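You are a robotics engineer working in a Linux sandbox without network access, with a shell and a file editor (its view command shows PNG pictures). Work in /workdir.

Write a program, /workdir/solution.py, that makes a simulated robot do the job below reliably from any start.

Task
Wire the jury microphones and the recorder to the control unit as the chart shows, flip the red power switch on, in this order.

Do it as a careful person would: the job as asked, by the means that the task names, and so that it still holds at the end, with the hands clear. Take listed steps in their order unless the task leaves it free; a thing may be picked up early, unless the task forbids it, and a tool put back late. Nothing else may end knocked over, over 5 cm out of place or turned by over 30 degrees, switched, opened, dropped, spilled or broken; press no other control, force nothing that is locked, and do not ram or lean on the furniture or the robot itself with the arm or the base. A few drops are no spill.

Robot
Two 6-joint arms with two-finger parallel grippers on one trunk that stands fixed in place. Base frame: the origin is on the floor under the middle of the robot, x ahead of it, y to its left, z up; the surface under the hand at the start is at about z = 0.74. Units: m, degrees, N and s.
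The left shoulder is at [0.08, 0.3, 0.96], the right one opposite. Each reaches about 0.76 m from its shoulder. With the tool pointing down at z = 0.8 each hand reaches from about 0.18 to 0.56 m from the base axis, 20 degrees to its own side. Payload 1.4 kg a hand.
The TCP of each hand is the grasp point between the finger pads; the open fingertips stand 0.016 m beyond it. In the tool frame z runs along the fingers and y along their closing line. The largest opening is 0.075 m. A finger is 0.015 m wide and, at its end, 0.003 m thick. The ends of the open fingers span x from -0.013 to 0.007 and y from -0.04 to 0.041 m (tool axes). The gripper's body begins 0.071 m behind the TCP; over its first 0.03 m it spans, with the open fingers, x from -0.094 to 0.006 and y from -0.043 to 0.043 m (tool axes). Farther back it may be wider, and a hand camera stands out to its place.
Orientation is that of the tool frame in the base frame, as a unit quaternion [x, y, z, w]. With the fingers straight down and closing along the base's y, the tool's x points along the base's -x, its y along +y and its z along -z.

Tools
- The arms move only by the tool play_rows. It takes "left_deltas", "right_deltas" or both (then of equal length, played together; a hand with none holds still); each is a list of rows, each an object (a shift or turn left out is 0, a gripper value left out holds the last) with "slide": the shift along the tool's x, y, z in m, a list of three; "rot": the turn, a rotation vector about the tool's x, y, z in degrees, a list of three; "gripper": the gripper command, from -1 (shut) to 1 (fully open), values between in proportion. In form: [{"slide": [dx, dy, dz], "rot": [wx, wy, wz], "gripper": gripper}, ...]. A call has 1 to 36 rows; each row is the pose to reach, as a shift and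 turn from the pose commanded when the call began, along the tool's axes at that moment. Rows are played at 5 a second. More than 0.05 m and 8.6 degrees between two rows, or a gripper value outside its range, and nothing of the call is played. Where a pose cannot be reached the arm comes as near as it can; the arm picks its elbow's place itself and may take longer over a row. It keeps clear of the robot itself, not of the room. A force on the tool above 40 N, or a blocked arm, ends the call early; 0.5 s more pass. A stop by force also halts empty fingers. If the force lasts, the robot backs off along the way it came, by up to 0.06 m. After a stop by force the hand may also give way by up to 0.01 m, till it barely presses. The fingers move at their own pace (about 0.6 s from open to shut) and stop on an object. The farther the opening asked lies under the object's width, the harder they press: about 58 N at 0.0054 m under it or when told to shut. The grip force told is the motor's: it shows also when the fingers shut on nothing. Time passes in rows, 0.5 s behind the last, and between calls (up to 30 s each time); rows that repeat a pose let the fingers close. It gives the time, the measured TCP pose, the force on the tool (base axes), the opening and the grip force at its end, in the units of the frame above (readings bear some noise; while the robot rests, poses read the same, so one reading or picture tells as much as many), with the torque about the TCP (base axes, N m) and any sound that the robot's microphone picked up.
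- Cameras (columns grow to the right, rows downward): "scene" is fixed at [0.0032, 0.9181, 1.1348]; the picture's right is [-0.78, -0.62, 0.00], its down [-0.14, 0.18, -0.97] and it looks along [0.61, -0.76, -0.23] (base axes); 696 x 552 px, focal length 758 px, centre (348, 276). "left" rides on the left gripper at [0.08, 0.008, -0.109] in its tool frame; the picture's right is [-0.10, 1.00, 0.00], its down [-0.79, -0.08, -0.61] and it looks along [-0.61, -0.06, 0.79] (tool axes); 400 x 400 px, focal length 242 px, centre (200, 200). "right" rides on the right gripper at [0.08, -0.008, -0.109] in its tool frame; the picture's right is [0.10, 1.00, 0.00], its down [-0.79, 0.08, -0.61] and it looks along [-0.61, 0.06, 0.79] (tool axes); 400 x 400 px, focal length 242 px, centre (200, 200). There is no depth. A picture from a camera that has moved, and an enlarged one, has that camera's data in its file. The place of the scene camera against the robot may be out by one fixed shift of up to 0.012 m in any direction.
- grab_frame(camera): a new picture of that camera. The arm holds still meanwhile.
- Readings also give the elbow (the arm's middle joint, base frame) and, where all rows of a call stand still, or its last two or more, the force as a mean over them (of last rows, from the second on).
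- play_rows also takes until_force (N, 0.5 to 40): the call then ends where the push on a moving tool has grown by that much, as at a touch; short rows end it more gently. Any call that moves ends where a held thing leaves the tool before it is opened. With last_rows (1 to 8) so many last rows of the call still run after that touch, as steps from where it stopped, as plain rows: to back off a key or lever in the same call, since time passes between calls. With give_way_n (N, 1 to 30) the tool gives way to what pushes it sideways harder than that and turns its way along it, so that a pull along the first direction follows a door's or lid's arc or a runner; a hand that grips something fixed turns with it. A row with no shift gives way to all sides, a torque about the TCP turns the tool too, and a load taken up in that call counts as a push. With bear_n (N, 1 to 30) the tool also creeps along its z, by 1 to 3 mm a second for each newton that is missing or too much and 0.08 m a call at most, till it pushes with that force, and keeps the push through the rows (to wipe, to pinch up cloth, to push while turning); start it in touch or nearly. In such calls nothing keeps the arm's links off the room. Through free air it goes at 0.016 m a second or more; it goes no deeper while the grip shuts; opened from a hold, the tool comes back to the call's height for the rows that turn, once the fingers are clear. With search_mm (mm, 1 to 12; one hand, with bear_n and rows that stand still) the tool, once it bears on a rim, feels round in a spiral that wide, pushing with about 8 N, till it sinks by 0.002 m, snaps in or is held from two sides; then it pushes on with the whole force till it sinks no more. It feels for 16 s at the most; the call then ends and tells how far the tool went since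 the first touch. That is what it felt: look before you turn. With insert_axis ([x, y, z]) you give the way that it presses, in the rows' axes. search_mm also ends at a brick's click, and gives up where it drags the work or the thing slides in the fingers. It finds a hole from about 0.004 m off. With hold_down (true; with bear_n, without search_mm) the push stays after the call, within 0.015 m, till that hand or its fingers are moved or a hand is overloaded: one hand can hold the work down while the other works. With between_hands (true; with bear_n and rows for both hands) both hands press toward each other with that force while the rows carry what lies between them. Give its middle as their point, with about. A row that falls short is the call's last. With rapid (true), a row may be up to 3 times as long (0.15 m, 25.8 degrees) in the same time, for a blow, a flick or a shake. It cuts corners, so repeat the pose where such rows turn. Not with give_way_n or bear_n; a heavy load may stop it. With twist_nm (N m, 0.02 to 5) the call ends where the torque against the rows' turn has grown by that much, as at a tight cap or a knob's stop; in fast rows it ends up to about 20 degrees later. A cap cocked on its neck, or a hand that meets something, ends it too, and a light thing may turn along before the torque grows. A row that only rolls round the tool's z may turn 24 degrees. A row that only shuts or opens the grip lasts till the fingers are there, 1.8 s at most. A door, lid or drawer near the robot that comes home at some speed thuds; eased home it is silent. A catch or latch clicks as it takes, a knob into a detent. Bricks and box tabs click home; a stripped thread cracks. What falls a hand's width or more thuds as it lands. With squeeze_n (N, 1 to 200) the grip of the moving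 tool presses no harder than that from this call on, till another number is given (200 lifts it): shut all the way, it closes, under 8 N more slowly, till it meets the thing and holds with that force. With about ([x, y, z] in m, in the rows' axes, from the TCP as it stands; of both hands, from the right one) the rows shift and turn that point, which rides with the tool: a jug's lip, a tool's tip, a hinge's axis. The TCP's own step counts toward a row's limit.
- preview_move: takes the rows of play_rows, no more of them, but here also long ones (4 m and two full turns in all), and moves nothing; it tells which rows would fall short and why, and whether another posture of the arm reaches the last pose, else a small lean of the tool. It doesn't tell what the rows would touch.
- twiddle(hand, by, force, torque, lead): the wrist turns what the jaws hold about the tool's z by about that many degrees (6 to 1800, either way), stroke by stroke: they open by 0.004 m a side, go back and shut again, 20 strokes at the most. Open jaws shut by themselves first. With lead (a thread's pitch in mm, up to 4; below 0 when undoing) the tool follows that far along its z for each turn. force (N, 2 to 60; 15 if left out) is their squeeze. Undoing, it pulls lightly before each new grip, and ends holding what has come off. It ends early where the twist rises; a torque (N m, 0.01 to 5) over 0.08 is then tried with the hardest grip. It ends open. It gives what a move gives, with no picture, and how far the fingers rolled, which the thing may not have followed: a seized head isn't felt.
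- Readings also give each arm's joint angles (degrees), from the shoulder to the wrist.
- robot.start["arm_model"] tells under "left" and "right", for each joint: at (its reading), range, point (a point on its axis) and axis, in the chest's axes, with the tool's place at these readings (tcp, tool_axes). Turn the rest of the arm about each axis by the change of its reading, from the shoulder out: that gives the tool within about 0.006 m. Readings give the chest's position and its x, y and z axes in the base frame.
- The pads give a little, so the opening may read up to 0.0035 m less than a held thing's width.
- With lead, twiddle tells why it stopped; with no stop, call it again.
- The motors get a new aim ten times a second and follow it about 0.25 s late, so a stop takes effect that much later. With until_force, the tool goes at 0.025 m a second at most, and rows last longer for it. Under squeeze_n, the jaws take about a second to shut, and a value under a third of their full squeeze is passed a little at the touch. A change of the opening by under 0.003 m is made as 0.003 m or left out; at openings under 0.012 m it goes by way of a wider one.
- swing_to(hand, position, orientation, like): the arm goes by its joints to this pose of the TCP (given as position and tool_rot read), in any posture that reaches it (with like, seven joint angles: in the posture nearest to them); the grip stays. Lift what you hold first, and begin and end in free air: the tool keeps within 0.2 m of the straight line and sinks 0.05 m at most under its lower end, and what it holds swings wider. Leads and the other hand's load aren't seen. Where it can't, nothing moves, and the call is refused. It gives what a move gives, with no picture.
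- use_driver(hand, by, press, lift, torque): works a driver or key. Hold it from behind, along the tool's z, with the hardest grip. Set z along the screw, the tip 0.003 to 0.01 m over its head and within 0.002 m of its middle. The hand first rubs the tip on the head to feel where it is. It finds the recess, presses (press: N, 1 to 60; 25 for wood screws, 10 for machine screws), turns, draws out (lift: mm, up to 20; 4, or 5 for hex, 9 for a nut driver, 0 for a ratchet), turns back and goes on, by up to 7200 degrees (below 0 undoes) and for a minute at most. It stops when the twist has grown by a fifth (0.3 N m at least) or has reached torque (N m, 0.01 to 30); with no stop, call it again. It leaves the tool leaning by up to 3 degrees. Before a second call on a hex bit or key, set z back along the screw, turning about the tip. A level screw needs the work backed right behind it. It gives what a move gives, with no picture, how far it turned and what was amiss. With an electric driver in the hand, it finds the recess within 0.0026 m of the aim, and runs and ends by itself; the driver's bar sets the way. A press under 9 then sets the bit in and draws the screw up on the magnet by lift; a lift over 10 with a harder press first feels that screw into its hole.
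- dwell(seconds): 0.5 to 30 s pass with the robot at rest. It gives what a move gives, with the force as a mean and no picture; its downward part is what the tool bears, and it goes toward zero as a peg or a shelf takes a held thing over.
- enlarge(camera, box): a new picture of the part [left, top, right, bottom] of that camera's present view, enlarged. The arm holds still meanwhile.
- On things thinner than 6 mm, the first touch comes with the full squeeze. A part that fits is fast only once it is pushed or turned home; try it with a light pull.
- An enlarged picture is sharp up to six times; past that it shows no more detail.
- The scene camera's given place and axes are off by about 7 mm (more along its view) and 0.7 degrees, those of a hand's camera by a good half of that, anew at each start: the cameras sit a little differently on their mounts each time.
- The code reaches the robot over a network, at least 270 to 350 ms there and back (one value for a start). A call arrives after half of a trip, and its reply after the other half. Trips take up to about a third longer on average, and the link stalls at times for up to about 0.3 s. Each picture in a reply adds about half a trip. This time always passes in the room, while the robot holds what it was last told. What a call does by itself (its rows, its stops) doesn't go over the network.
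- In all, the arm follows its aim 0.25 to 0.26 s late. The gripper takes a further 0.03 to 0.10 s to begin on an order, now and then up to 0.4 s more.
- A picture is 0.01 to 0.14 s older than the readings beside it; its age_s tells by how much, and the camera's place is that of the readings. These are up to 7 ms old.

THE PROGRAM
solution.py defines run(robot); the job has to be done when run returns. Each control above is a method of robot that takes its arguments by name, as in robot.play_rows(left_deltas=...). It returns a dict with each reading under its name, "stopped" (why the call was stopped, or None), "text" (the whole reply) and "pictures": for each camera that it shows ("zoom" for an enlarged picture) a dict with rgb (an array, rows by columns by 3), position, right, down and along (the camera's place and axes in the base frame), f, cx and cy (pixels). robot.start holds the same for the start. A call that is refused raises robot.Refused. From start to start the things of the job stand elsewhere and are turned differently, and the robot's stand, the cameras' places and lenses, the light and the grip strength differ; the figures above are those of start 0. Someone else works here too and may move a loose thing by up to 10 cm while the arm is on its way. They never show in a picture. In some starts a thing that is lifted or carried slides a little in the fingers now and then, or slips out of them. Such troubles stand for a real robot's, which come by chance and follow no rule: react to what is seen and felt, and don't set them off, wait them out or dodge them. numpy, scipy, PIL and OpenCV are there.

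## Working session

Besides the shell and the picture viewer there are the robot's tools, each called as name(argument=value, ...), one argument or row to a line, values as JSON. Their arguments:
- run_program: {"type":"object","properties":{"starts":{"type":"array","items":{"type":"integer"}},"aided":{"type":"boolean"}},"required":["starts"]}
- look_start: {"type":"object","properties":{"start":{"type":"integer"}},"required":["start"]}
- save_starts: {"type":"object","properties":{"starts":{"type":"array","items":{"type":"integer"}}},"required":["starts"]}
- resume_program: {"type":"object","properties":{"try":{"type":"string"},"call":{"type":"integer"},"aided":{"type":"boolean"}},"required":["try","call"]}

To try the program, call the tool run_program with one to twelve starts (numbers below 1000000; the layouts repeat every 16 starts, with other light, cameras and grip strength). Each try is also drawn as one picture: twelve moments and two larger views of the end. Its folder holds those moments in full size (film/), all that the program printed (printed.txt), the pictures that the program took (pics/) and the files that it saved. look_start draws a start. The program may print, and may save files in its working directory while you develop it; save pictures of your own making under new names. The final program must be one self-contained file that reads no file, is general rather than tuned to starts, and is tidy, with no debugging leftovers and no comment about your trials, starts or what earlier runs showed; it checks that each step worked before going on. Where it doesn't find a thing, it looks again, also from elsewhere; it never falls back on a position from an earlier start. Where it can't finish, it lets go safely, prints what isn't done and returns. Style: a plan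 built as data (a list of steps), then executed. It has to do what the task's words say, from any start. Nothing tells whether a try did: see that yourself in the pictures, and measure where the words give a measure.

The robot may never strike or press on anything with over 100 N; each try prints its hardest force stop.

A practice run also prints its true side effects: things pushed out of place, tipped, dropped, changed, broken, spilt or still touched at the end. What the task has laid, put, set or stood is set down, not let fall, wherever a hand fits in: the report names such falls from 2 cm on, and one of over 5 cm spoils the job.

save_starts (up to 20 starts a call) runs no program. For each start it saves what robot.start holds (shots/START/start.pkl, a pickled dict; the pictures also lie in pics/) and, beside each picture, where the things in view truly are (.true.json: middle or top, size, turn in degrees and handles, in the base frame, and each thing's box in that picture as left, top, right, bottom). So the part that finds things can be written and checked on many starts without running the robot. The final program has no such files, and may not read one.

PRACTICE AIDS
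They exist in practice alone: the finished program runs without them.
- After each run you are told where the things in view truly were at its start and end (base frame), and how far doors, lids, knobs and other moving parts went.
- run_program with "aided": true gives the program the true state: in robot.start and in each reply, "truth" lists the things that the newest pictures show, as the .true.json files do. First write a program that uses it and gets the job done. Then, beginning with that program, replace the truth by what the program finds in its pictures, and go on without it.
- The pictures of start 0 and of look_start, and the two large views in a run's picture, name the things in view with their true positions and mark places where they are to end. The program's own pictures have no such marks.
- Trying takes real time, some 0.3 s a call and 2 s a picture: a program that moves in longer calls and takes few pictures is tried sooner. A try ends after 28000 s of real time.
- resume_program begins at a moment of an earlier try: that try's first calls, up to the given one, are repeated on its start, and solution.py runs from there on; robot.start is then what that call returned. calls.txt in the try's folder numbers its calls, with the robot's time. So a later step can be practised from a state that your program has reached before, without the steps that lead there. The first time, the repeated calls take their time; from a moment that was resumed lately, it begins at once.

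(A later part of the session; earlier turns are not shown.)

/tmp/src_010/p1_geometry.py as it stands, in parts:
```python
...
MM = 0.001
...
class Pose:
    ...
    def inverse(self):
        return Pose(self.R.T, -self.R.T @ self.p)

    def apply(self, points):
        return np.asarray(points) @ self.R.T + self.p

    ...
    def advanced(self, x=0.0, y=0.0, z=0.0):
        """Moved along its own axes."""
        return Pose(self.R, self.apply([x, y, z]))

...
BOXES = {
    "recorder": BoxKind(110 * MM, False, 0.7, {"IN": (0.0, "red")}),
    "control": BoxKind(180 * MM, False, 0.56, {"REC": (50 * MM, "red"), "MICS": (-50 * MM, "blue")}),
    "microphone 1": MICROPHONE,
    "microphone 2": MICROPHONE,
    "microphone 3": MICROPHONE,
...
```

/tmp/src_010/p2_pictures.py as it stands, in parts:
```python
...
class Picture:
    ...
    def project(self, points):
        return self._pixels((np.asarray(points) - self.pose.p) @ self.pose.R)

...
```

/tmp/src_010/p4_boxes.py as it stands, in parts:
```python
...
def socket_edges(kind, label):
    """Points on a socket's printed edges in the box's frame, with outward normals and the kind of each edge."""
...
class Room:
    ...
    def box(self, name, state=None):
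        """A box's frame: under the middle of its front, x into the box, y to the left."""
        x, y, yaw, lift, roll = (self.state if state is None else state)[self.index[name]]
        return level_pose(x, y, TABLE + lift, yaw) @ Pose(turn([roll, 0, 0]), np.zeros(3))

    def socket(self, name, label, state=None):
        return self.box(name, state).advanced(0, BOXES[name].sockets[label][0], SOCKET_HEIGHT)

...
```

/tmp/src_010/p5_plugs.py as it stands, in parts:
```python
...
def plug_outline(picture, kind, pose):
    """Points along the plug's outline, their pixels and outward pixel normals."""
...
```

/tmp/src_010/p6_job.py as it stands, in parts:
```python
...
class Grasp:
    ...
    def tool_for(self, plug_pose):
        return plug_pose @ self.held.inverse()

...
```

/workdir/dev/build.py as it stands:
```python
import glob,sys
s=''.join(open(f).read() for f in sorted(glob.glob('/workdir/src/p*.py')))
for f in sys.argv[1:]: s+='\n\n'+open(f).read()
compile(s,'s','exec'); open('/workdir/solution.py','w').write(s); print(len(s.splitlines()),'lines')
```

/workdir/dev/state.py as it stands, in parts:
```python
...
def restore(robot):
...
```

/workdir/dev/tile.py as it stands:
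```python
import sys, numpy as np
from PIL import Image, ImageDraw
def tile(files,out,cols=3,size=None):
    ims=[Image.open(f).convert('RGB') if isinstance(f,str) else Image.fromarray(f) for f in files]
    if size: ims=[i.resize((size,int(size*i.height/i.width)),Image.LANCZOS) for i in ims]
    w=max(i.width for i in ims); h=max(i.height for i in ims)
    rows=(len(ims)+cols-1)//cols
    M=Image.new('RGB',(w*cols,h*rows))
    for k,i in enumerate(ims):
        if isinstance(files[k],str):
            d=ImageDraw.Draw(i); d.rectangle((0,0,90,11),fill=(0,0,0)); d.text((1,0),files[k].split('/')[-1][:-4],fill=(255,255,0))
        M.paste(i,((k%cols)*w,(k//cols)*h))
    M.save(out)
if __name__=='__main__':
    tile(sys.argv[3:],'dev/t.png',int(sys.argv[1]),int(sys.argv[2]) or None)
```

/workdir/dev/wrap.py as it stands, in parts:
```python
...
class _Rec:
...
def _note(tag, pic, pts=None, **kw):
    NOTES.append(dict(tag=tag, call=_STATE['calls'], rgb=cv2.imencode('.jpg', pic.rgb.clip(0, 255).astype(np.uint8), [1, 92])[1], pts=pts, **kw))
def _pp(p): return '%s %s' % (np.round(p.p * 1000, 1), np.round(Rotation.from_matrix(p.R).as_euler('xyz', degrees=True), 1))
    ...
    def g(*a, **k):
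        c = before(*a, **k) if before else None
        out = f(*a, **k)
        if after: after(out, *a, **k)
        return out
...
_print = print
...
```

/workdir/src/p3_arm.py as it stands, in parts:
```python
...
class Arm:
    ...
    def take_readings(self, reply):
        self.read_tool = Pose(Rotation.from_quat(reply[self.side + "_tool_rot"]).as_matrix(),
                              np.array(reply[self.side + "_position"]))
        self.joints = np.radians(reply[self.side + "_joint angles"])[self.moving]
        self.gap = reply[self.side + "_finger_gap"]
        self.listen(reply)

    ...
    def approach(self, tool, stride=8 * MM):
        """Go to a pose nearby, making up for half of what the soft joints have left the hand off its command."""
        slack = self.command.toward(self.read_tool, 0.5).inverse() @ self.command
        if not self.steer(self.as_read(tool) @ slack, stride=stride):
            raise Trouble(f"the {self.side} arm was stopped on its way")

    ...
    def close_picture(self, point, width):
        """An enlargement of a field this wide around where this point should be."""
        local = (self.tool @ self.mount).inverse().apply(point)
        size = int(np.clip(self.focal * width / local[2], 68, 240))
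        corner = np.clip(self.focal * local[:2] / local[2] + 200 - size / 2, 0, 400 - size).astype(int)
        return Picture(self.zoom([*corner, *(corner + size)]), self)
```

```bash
            print("Not done: " + "; ".join(title for title, *_ in PLAN[number:]))
            job.let_go()
            break
    job.park()
E
python - <<'E'
def sub(path, old, new):
    s=open(path).read(); assert s.count(old)==1,(path,old,s.count(old)); open(path,'w').write(s.replace(old,new))
p='/workdir/src/p4_boxes.py'
sub(p,'''    def forget(self, name):
        self.known.discard(name)
''','''    def find_again(self, picture, name):
        """Look for a box that has been moved, by a free socket that no other box accounts for."""
        kind = BOXES[name]
        others = [self.socket(other, label).p for other in self.known - {name} for label in BOXES[other].sockets]
        for label in self.free_sockets(name):
            for score, point in sight_sockets(picture, kind, label)[:3]:
                point = picture.on_plane(picture.project(point), TABLE + SOCKET_HEIGHT)
                shift = point - self.socket(name, label).p
                if (score > kind.least_score and np.linalg.norm(shift) < 0.13
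                        and np.linalg.norm(others - point, axis=1).min() > 25 * MM):
                    before = self.state.copy(), self.covariance.copy()
                    self.state[self.index[name][:2]] += shift[:2]
                    self.loosen(name, 20 * MM, 0.2)
                    if any(seen == name for seen, _ in self.observe([picture], reach=12 * MM)):
                        return True
                    self.state, self.covariance = before
        return False
''')
p='/workdir/src/p7_job.py'
sub(p,'''        for back, offset, yaw in ((0.12, 0.0, 0), (0.12, 0.04, -15), (0.12, -0.04, 15), (0.2, 0.0, 0)):''',
'''        for attempt, (back, offset, yaw) in enumerate(((0.12, 0, 0), (0.12, 0.04, -15), (0.12, -0.04, 15), (0.2, 0, 0))):''')
sub(p,'''            if any(seen == name for seen, _ in self.room.observe([picture], reach=20 * MM)):
                return
            if offset <= 0 < back - 0.12 or offset < 0:
                if self.room.find_again(picture, name):
                    return
''','''            seen = self.room.observe([picture], reach=20 * MM)
            if any(box == name for box, _ in seen) or attempt and self.room.find_again(picture, name):
                return
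''')
p='/workdir/dev/wrap.py'
s=open(p).read()
s=s.replace(''' 'surprise %.0f' % getattr(room, 'debug', [0, 0, -1])[2],''','')
s=s.replace('''for _n in ('plug_in', 'set_down', 'let_go', 'insert', 'push', 'carry')''','''for _n in ('plug_in', 'set_down', 'let_go', 'press_again', 'carry', 'check_wiring', 'switch_on')''')
a=s.index('def _steer_after'); b=s.index('_print = print')
s=s[:a]+'''def _bear_after(out, push, aim, motions):
    if not hasattr(push, 'ref'): push.ref = _sys._getframe(2).f_locals.get('mouth', aim)
    _t('      f %.1f' % push.force, _sys._getframe(2).f_code.co_name, len(motions), _pp(push.ref.inverse() @ push.grasp.plug), _STATE['force'])
_hook(Push, 'bear', _bear_after)
def _take_after(out, arm, reply): _STATE['force'] = reply[arm.side + '_force']
_hook(Arm, 'take_readings', _take_after)
_hook(Push, 'relax', before=lambda push: _t('PUSHED', push.grasp.kind.colour, push.arm.side, 'f %.1f' % push.force, 'click' if push.arm.clicked else 'NOCLICK', _pp(push.ref.inverse() @ push.grasp.plug) if hasattr(push, 'ref') else ''))
_hook(Push, 'is_stuck', lambda out, push: _t('stuck', out))
def _move_after(out, arm, *a, **k):
    if _sys._getframe(2).f_code.co_name == 'bring':
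        a = np.degrees(np.linalg.norm(turn_vector(arm.slack.R)))
        if a > 2.5: _t('   strain %.1f' % a, _pp(arm.tool))
_hook(Arm, 'move', _move_after)
def _knob_after(out, pic, box): _note('knob', pic, pic.project(out[0].apply(np.array(list(itertools.product((-.5, .5), repeat=3))) * KNOB_SIZE)) if out else None); _t('knob', out and (_pp(out[0]), out[1]))
_hook(globals(), 'sight_knob', _knob_after)
'''+s[b:]
s=s.replace("def print(*a): _t('PRINT', *a); _print(*a)","def print(*a):\n    _t('PRINT', *a)\n    if not str(a[0]).endswith('again'): _print(*a)")
s=s.replace("print(traceback.format_exc()[-700:])","_t(traceback.format_exc()); print(traceback.format_exc()[-400:])")
s=s.replace('''            out = getattr(s._r, name)(**kw); _STATE''','''            try: out = getattr(s._r, name)(**kw)
            except s.Refused as e: _t('REFUSED', e); raise
            _STATE''')
open(p,'w').write(s)
E
cat > dev/sum.py <<'E'
import sys,glob,re
for d in sorted(glob.glob('/workdir/runs/%03d_start*'%int(sys.argv[1])),key=lambda d:int(d.split('start')[1])):
    if len(sys.argv)>2 and d.split('start')[1] not in sys.argv[2:]: continue
    L=open(d+'/trace.txt').read().splitlines(); out=[]
    for l in L:
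        m=re.match(r'\[(\d+) (\d+)s\] (.*)',l)
        if not m: continue
        c,t,x=m.groups()
        if x.startswith('plug_in'): s=re.findall(r"'([^']*)'",x); out.append('| %s%s%s@%s'%(s[0][0],s[0][-1],s[1],c))
        elif x.startswith('PUSHED'): w=x.split(); out.append('%s%s%s'%(w[2][0].upper(),w[4],'' if w[5]=='click' else '!NO'))
        elif x.startswith(('set_down','press_again','stuck','REFUSED')): out.append('<%s@%s>'%(x.split(' [')[0][:30],c))
        elif x.startswith('PRINT'): out.append('{%s@%s}'%(x[6:].split(': ',1)[-1].replace('; trying again','').replace('the ','')[:40],c))
        elif x.startswith('knob'): out.append('knob:'+x.split()[-1][:-1].replace('np.','').strip('_'))
        elif 'stopped in' in x: out.append('STOP(%s)@%s'%((re.findall(r'at (\d+ N)',x) or ['blocked'])[0],c))
        elif 'heard' in x and not re.search('snap|click',x): out.append('%s@%s'%(x.split('heard: ')[1][:14],c))
    print('==',d.split('start')[1],'%ss'%t,' '.join(out))
E
python dev/build.py dev/wrap.py && python -c "import ast;exec(open('/workdir/solution.py').read())" && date
```

```text
1736 lines
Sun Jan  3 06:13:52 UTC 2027bash: git: command not found
```

run_program(
  starts=[16,23,27],
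)

```text
start 16: the program ran to its end; ended at 2095 s after 1289 calls; force stops 0; side effects: none; picture: runs/016_start16/film.png
truly, at the start (base frame, m): blue lead middle [0.485, 0.389, 0.743]; blue plug middle [0.444, 0.28, 0.747], turned 158.0 degrees; blue plug middle [0.494, 0.26, 0.747], turned 158.0 degrees; blue lead middle [0.488, -0.098, 0.743]; blue plug middle [0.418, 0.005, 0.747], turned 22.0 degrees; blue plug middle [0.468, 0.025, 0.747], turned 22.0 degrees; blue lead middle [0.412, -0.253, 0.743]; blue plug middle [0.362, -0.138, 0.747], turned 11.0 degrees; blue plug middle [0.415, -0.128, 0.747], turned 11.0 degrees; red lead middle [0.395, 0.327, 0.743]; red plug middle [0.372, 0.198, 0.747], turned 177.0 degrees; red plug middle [0.426, 0.195, 0.747], turned 177.0 degrees; red power switch middle [0.571, 0.22, 0.807], slid to 0.0 (shut 0.0, open 0.014); right jury microphone middle [0.657, -0.305, 0.863], turned -90.0 degrees; recorder middle [0.581, 0.403, 0.769], turned -85.0 degrees; control unit middle [0.596, 0.214, 0.769], turned -87.0 degrees
truly, at the end (base frame, m): blue lead middle [0.413, 0.082, 0.752]; blue plug middle [0.531, 0.051, 0.766], turned -92.0 degrees; blue plug middle [0.528, 0.159, 0.766], turned -85.0 degrees; blue lead middle [0.518, -0.106, 0.75]; blue plug middle [0.532, -0.013, 0.766], turned -92.0 degrees; blue plug middle [0.531, -0.113, 0.768], turned -92.0 degrees; blue lead middle [0.411, -0.225, 0.753]; blue plug middle [0.531, -0.177, 0.767], turned -91.0 degrees; blue plug middle [0.531, -0.273, 0.766], turned -90.0 degrees; red lead middle [0.409, 0.33, 0.752]; red plug middle [0.531, 0.26, 0.766], turned -86.0 degrees; red plug middle [0.54, 0.408, 0.766], turned -90.0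 degrees; red power switch middle [0.573, 0.22, 0.807], slid to 0.0 (shut 0.0, open 0.014); recorder middle [0.605, 0.408, 0.769], turned -90.0 degrees; right jury microphone middle [0.657, -0.305, 0.863], turned -90.0 degrees; control unit middle [0.599, 0.214, 0.769], turned -86.0 degrees
truly, parts that move: red power switch slides from 0 (shut) to 14 (open) mm: 0 at the start, 0 to 0 on the way, 0 at the end
Could not check the wiring: the left arm was stopped on its way
Not done: check the wiring; flip the power switch on

start 23: the program ran to its end; ended at 1026 s after 624 calls; force stops 0; side effects: none; picture: runs/016_start23/film.png
truly, at the start (base frame, m): blue lead middle [0.395, 0.129, 0.743]; blue plug middle [0.393, 0.0, 0.747], turned -157.0 degrees; blue lead middle [0.45, -0.203, 0.743]; blue plug middle [0.383, -0.098, 0.747], turned 20.0 degrees; blue plug middle [0.433, -0.079, 0.747], turned 20.0 degrees; blue lead middle [0.308, -0.334, 0.743]; blue plug middle [0.296, -0.209, 0.747], turned -7.0 degrees; blue plug middle [0.349, -0.215, 0.747], turned -7.0 degrees; red lead middle [0.329, 0.217, 0.743]; red plug middle [0.364, 0.088, 0.747], turned -177.0 degrees; red power switch middle [0.53, 0.117, 0.807], slid to 0.0 (shut 0.0, open 0.014); recorder middle [0.537, 0.287, 0.769], turned -99.0 degrees; middle jury microphone middle [0.601, -0.257, 0.863], turned -91.0 degrees; right jury microphone middle [0.607, -0.42, 0.863], turned -90.0 degrees; control unit middle [0.555, 0.11, 0.769], turned -90.0 degrees; left jury microphone middle [0.591, -0.086, 0.863], turned -87.0 degrees
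truly, at the end (base frame, m): blue lead middle [0.367, 0.077, 0.755]; blue plug middle [0.479, -0.042, 0.766], turned -98.0 degrees; blue plug middle [0.453, 0.091, 0.766], turned -102.0 degrees; blue lead middle [0.361, -0.326, 0.753]; blue plug middle [0.48, -0.286, 0.766], turned -92.0 degrees; blue plug middle [0.482, -0.388, 0.766], turned -92.0 degrees; blue lead middle [0.373, -0.209, 0.759]; blue plug middle [0.472, -0.107, 0.766], turned -94.0 degrees; blue plug middle [0.481, -0.223, 0.766], turned -89.0 degrees; red lead middle [0.358, 0.249, 0.752]; red plug middle [0.488, 0.281, 0.766], turned -92.0 degrees; red power switch middle [0.511, 0.123, 0.807], slid to 0.014 (shut 0.0, open 0.014); right jury microphone middle [0.607, -0.42, 0.863], turned -90.0 degrees; recorder middle [0.553, 0.279, 0.769], turned -92.0 degrees; middle jury microphone middle [0.606, -0.256, 0.863], turned -91.0 degrees; control unit middle [0.537, 0.124, 0.769], turned -103.0 degrees
truly, parts that move: red power switch slides from 0 (shut) to 14 (open) mm: 0 at the start, 0 to 14 on the way, 14 at the end

start 27: the program ran to its end; ended at 483 s after 257 calls; force stops 0; side effects: none; picture: runs/016_start27/film.png
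truly, at the start (base frame, m): blue lead middle [0.499, 0.319, 0.743]; blue plug middle [0.446, 0.218, 0.747], turned 149.0 degrees; blue plug middle [0.492, 0.19, 0.747], turned 149.0 degrees; blue lead middle [0.468, -0.121, 0.743]; blue plug middle [0.371, -0.042, 0.747], turned 38.0 degrees; blue plug middle [0.414, -0.009, 0.747], turned 38.0 degrees; blue lead middle [0.355, -0.279, 0.743]; blue plug middle [0.364, -0.155, 0.747], turned -16.0 degrees; blue plug middle [0.416, -0.17, 0.747], turned -16.0 degrees; red lead middle [0.398, 0.229, 0.743]; red plug middle [0.391, 0.103, 0.747], turned 178.0 degrees; red plug middle [0.444, 0.101, 0.747], turned 178.0 degrees; red power switch middle [0.58, 0.167, 0.807], slid to 0.0 (shut 0.0, open 0.014); recorder middle [0.595, 0.344, 0.769], turned -93.0 degrees; right jury microphone middle [0.652, -0.336, 0.863], turned -89.0 degrees; middle jury microphone middle [0.645, -0.188, 0.863], turned -88.0 degrees
truly, at the end (base frame, m): blue lead middle [0.42, 0.022, 0.755]; blue plug middle [0.53, 0.001, 0.766], turned -94.0 degrees; blue plug middle [0.531, 0.11, 0.766], turned -92.0 degrees; blue lead middle [0.462, -0.116, 0.743]; blue plug middle [0.373, -0.023, 0.747], turned 32.0 degrees; blue plug middle [0.41, -0.011, 0.747], turned 41.0 degrees; blue lead middle [0.355, -0.279, 0.743]; blue plug middle [0.364, -0.155, 0.747], turned -16.0 degrees; blue plug middle [0.416, -0.17, 0.747], turned -16.0 degrees; red lead middle [0.398, 0.039, 0.743]; red plug middle [0.512, -0.024, 0.747], turned -123.0 degrees; red plug middle [0.518, 0.005, 0.747], turned -137.0 degrees; red power switch middle [0.58, 0.167, 0.807], slid to 0.0 (shut 0.0, open 0.014); recorder middle [0.595, 0.344, 0.769], turned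 -93.0 degrees; right jury microphone middle [0.652, -0.336, 0.863], turned -89.0 degrees; middle jury microphone middle [0.645, -0.188, 0.863], turned -88.0 degrees
truly, parts that move: red power switch slides from 0 (shut) to 14 (open) mm: 0 at the start, 0 to 0 on the way, 0 at the end
Could not join microphone 1 OUT to microphone 2 IN: too many tries
Not done: join microphone 1 OUT to microphone 2 IN; join microphone 2 OUT to microphone 3 IN; join recorder IN to control REC; check the wiring; flip the power switch on
```

```bash
cd /workdir && python dev/sum.py 16
```

```text
== 16 2091s | m1IN@37 L12.1 | clMICS@92 L12.4 | m2IN@140 R11.1 | m1OUT@190 {plug isn't square in fingers@201} | m1OUT@208 {plug isn't square in fingers@219} | m1OUT@226 R6.0!NO <stuck False@269> R5.6!NO <stuck False@303> R5.6!NO <stuck False@337> {plug doesn't go in@338} | m1OUT@348 {fingers closed to 19.6 mm@358} | m1OUT@365 R5.9!NO <stuck False@406> R6.2!NO <stuck False@441> R5.8!NO <stuck False@475> {plug doesn't go in@476} | m1OUT@486 {fingers closed to 19.4 mm@496} | m1OUT@503 {fingers closed to 19.2 mm@513} | m1OUT@520 R5.9!NO <stuck False@561> R5.6!NO <stuck False@595> R5.6!NO <stuck False@629> {plug doesn't go in@630} | m1OUT@640 {fingers closed to 19.8 mm@650} | m1OUT@657 R6.2!NO <stuck False@698> R5.6!NO <stuck False@731> R12.2 | m3IN@767 R12.7 | m2OUT@826 R12.8 | rrIN@871 L6.2!NO <stuck False@908> L5.5!NO <stuck False@931> L6.2!NO <stuck False@956> {plug doesn't go in@957} | rrIN@967 L13.9 | clREC@1012 L5.8!NO <stuck False@1053> L5.6!NO <stuck False@1093> L5.7!NO <stuck False@1133> {plug doesn't go in@1134} | clREC@1144 L6.2!NO <stuck False@1176> L6.0!NO <stuck False@1200> L6.1!NO <stuck False@1224> {plug doesn't go in@1225} | clREC@1235 L13.7 {left arm was stopped on its way@1288}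 {check wiring; flip power switch on@1288}
== 23 1022s | m1IN@37 L12.5 | clMICS@86 L12.5 | m2IN@137 R14.1 | m1OUT@193 {no way to take plug@193} | m1OUT@200 {no way to take plug@200} | m1OUT@207 R10.9 | m3IN@259 R11.4 | m2OUT@313 R13.9 | rrIN@367 {cable is caught@382} | rrIN@392 {cable is caught@407} | rrIN@417 {cable is caught@432} | rrIN@442 L14.3 | clREC@501 {socket isn't where it was@544} | clREC@551 L14.3 knob:False knob:True
== 27 478s | m1IN@37 L10.0 | clMICS@91 L14.7 | m2IN@146 {no way to take plug@146} | m2IN@153 {no way to take plug@153} | m2IN@160 {plug isn't square in fingers@170} | m2IN@177 {plug isn't where it was@182} | m2IN@189 {plug isn't where it was@194} | m2IN@201 {no way to take plug@201} | m2IN@208 {no way to take plug@208} | m2IN@215 {no way to take plug@215} | m2IN@222 {plug isn't where it was@226} | m2IN@233 {no way to take plug@233} | m2IN@240 {plug isn't where it was@244} | m2IN@251 {plug isn't where it was@256} {too many tries@256} {join microphone 1 OUT to microphone 2 IN@256}
```

```bash
cd /workdir && ls -la --time-style=full-iso runs/016_start*/trace.txt | cut -c30-; awk -F'[][ ]' '$2>=226 && $2<=272' runs/016_start16/trace.txt | cut -c1-150; awk -F'[][ ]' '$2>=880 && $2<=908' runs/016_start16/trace.txt | cut -c1-150; python dev/notes.py 16:16 5 330 190-250 880-895 1020-1040
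```

```text
2 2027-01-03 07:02:54.227588634 +0000 runs/016_start16/trace.txt
7 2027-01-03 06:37:54.340052554 +0000 runs/016_start23/trace.txt
3 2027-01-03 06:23:16.897969404 +0000 runs/016_start27/trace.txt
[226 383s] pairs [['415,-128/102 1.00', '362,-139/102 1.00'], ['422,5/119 1.00', '528,-104/-4 1.00']]
[226 383s] plug_in [('microphone 1', 'OUT')]
[226 383s]    grasp right [424.  -7. 759.  30.  99.   0.] gap 36 plug yaw 119
[229 396s]    measure_plug 1.00 [412.2  18.8 747. ] [ -0.3  -0.2 117.5] d [-1.4 -0.5  2. ] [-6.   2.3 -2.1] gap 50.3
[229 396s]    grasp right [421.  -6. 759.  30.  98.   0.] gap 36 plug yaw 118
[231 399s]    measure_plug 1.00 [411.3  19.5 749.2] [ -0.3  -1.3 117.6] d [1.1 0.5 2.2] [ 0.  -1.1  0. ] gap 36.3
[235 404s]    measure_held 0.96 [414.8  21.  749.1] [ 0.6 -3.1 96.8] d [-0.1 -0.2  2.3] [ 0.5 -3.  -1. ] gap 16.3
[235 404s] carry [('microphone 1', 'OUT')]
[243 417s]    measure_held 0.91 [486.8 -48.4 788.6] [ 0.  -0.5  1. ] d [-0.6 -0.1  0.3] [-0.2  0.2  0.2] gap 16.1
[244 417s]    observe [] {}
[251 427s]    measure_held 0.96 [485.8  28.8 791.3] [-0.7 -2.6  0.4] d [-0.5 -0.3  1. ] [-0.4 -1.8 -0.4] gap 16.1
[252 427s]    observe ['m1OUT'] {'m1': [542.5, 22.6, -0.1, -0.1, -0.1]}
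[254 432s]       f 0.0 feed 1 [-25.4   0.1   0.4] [ 0.2 -0.3 -0. ] [-5.3, -2.8, 0.8]
[255 433s]       f 0.0 feed 1 [-20.    0.1  -0.4] [ 0.2 -0.3 -0. ] [-5.2, -2.5, 1.0]
[256 434s]       f 0.0 feed 1 [-14.3   0.4  -0.5] [ 0.   0.1 -0.2] [-5.3, -2.7, 0.8]
[257 435s]       f 0.0 feed 1 [-10.5   0.8   0.3] [-0.   0.  -0.1] [-5.4, -2.2, 0.8]
[258 437s]       f 0.0 feed 1 [-10.4  -0.3  -1.2] [-0.1  1.   0.2] [-6.8, -2.7, 0.8]
[259 438s]       f 0.8 feed 1 [-10.1   0.2  -3.1] [-0.2  1.   0.1] [1.9, 3.3, 0.9]
[260 439s]       f 1.6 feed 1 [-9.7  0.  -3.3] [-0.2  0.8  0.1] [-4.0, -0.6, -0.2]
[261 440s]       f 2.3 feed 1 [-9.4 -0.2 -2.4] [-0.2  0.8  0.1] [1.4, 4.2, 0.0]
[262 443s]       f 3.0 feed 5 [-9.2 -0.5 -1.1] [-0.   0.7  0.4] [-7.5, -4.4, 0.0]
[263 446s]       f 3.8 feed 5 [-9.  -0.9 -0.2] [-0.   0.8  0.4] [-11.7, -5.0, 0.0]
[264 450s]       f 4.5 feed 5 [-8.8 -0.9 -0.2] [-0.3  0.5  0.3] [-11.6, -4.1, 0.3]
[265 453s]       f 5.3 feed 5 [-8.5 -0.6  0.3] [-0.5  0.2  0.4] [-11.9, -4.9, 0.3]
[265 453s] PUSHED blue right f 6.0 NOCLICK [-8.5 -0.6  0.3] [-0.5  0.2  0.4]
[269 458s] stuck False
[270 460s] carry [('microphone 1', 'OUT')]
[890 1458s]    measure_held 0.75 [439.8 435.  788.9] [ 1.1 -4.8  1. ] d [ 0.3 -0.1  0.2] [ 0.7 -4.8 -4. ] gap 13.1
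[891 1458s]    observe ['rrIN'] {'rr': [516.6, 402.1, 5.3, -0.8, 0.1]}
[893 1462s]       f 0.0 feed 1 [-39.6   0.1   0. ] [ 0.   0.  -0.2] [-2.7, 0.5, 0.9]
[894 1464s]       f 0.0 feed 1 [-35.5  -0.   -0.4] [ 0.   0.  -0.2] [-3.6, -0.5, 1.4]
[895 1465s]       f 0.0 feed 1 [-31.9   0.7   0.3] [0.  0.1 0.5] [0.0, -0.2, 0.7]
[896 1466s]       f 0.0 feed 1 [-29.    0.8  -0.1] [0.2 0.2 0.5] [-2.4, 0.7, 1.0]
[897 1468s]       f 0.2 feed 1 [-28.9   1.   -0.4] [0.1 0.8 0.5] [-1.9, -0.4, 0.8]
[898 1469s]       f 1.0 feed 1 [-28.4   1.   -0.6] [-0.1  0.8  0.5] [-5.9, -1.0, 1.5]
[899 1470s]       f 1.7 feed 1 [-28.1   1.1  -0.6] [0.1 0.8 0.5] [-4.9, -1.7, 0.7]
[900 1471s]       f 2.4 feed 1 [-27.7   0.6  -0.5] [0.1 0.7 0.3] [-6.3, -0.8, 0.3]
[901 1474s]       f 3.2 feed 5 [-27.8   1.5  -1.7] [0.3 0.8 0.5] [-3.3, -1.0, 0.5]
[902 1478s]       f 4.0 feed 5 [-27.4   1.4  -1.7] [0.3 0.4 0.8] [-1.4, -0.4, -0.7]
[903 1481s]       f 4.7 feed 5 [-27.    0.8  -1.4] [0.1 0.3 0.7] [-7.6, -1.1, -0.6]
[904 1484s]       f 5.4 feed 5 [-26.7   0.9  -1. ] [0.2 0.6 0.5] [-7.9, -1.4, 0.9]
[904 1484s] PUSHED red left f 6.2 NOCLICK [-26.7   0.9  -1. ] [0.2 0.6 0.5]
[908 1490s] stuck False
```

View /workdir/dev/t.png

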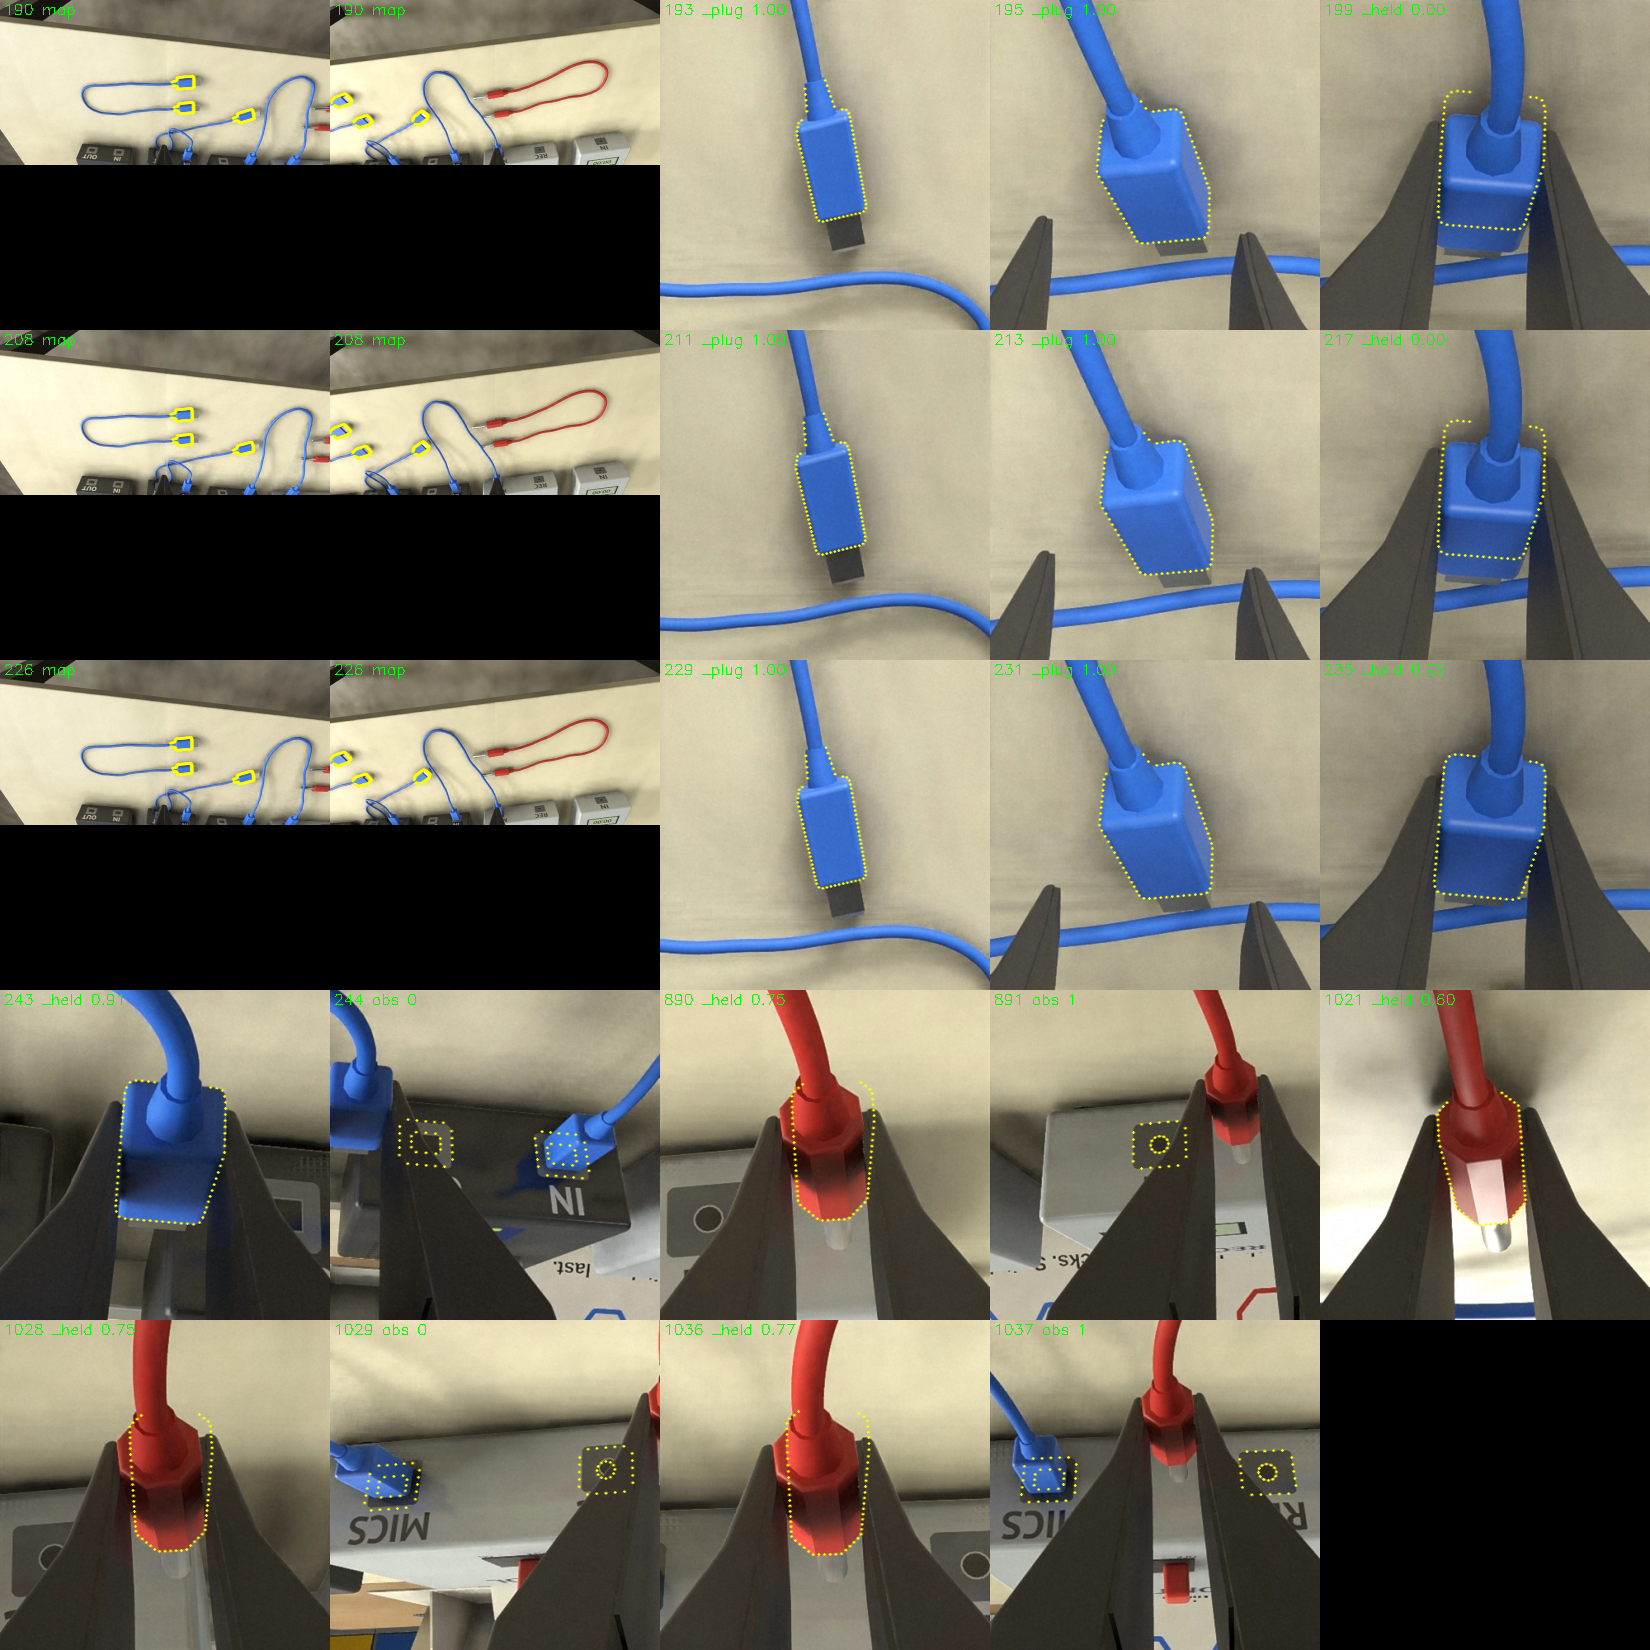

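```bash
cd /workdir && export OMP_NUM_THREADS=1 OPENBLAS_NUM_THREADS=1 && time python dev/snap.py 16:16 253 && cat > dev/exp5.py <<'E'
def _run(robot):
    job = restore(robot); g = job.grasp; arm = g.arm; socket = SOCK
    mouth = job.room.socket(*socket); arm.take_readings(robot.start)
    for d in (16, 8, 2):
        arm.approach(g.tool_for(mouth.advanced(-g.kind.tip - d * MM)))
        pic = arm.close_picture(mouth.advanced(-0.012).p, 0.05)
        pts = np.vstack([pic.project(job.room.box(socket[0]).apply(socket_edges(BOXES[socket[0]], socket[1])[0])), plug_outline(pic, g.kind, g.plug)[1]])
        _note('mouth', pic, pts); _print(_pp(mouth.inverse() @ g.plug))
    T = robot.grab_frame(camera=arm.side).get('truth')
    _print([(t['name'], t['centre'], t.get('yaw'), t.get('tilt')) for t in T if abs(t['centre'][1] - mouth.p[1]) < 0.07])
SOCK = ('microphone 1', 'OUT')
E
python dev/build.py dev/wrap.py dev/state.py dev/exp5.py
```

```text
ok 26604
1767 lines
real	0m27.692s
user	0m27.389s
sys	0m0.252s
```

resume_program(
  try="016_start16",
  call=253,
  aided=true,
)

```text
start 16: the program ran to its end; ended at 436 s after 7 calls; force stops 0; side effects: jury lead1 a is still touched; picture: runs/017_start16/film.png
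truly, at the start (base frame, m): blue lead middle [0.485, 0.389, 0.743]; blue plug middle [0.444, 0.28, 0.747], turned 158.0 degrees; blue plug middle [0.494, 0.26, 0.747], turned 158.0 degrees; blue lead middle [0.488, -0.098, 0.743]; blue plug middle [0.418, 0.005, 0.747], turned 22.0 degrees; blue plug middle [0.468, 0.025, 0.747], turned 22.0 degrees; blue lead middle [0.412, -0.253, 0.743]; blue plug middle [0.362, -0.138, 0.747], turned 11.0 degrees; blue plug middle [0.415, -0.128, 0.747], turned 11.0 degrees; red lead middle [0.395, 0.327, 0.743]; red plug middle [0.372, 0.198, 0.747], turned 177.0 degrees; red plug middle [0.426, 0.195, 0.747], turned 177.0 degrees; red power switch middle [0.571, 0.22, 0.807], slid to 0.0 (shut 0.0, open 0.014); right jury microphone middle [0.657, -0.305, 0.863], turned -90.0 degrees; recorder middle [0.581, 0.403, 0.769], turned -85.0 degrees; control unit middle [0.596, 0.214, 0.769], turned -87.0 degrees
truly, at the end (base frame, m): blue lead middle [0.412, 0.082, 0.752]; blue plug middle [0.531, 0.051, 0.766], turned -89.0 degrees; blue plug middle [0.528, 0.158, 0.765], turned -87.0 degrees; blue lead middle [0.507, -0.103, 0.749]; blue plug middle [0.516, -0.008, 0.766], turned -89.0 degrees; blue plug middle [0.53, -0.106, 0.767], turned -95.0 degrees; blue lead middle [0.412, -0.253, 0.743]; blue plug middle [0.362, -0.138, 0.747], turned 11.0 degrees; blue plug middle [0.415, -0.128, 0.747], turned 11.0 degrees; red lead middle [0.388, 0.29, 0.743]; red plug middle [0.386, 0.157, 0.747], turned -176.0 degrees; red plug middle [0.432, 0.165, 0.747], turned -177.0 degrees; red power switch middle [0.572, 0.218, 0.807], slid to 0.0 (shut 0.0, open 0.014); left jury microphone middle [0.657, 0.019, 0.863], turned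 -90.0 degrees; middle jury microphone middle [0.654, -0.147, 0.863], turned -94.0 degrees; control unit middle [0.598, 0.214, 0.769], turned -85.0 degrees
truly, parts that move: red power switch slides from 0 (shut) to 14 (open) mm: 0 at the start, 0 to 0 on the way, 0 at the end
[-28.    2.4   1.8] [ 0.2 -0.3  0.1]
[-19.2   2.5   1.3] [ 0.3 -0.5  0. ]
[-13.8   2.5   1.1] [ 0.3 -0.6  0.1]
[('blue plug', [0.531, 0.051, 0.766], -89.0, 90), ('blue plug', [0.516, -0.008, 0.766], -89.0, 89), ('left jury microphone', [0.657, 0.019, 0.863], -90.0, 0)]
```

```bash
cd /workdir && python dev/notes.py 17 3 560 mouth
```

```text
(no output)
```

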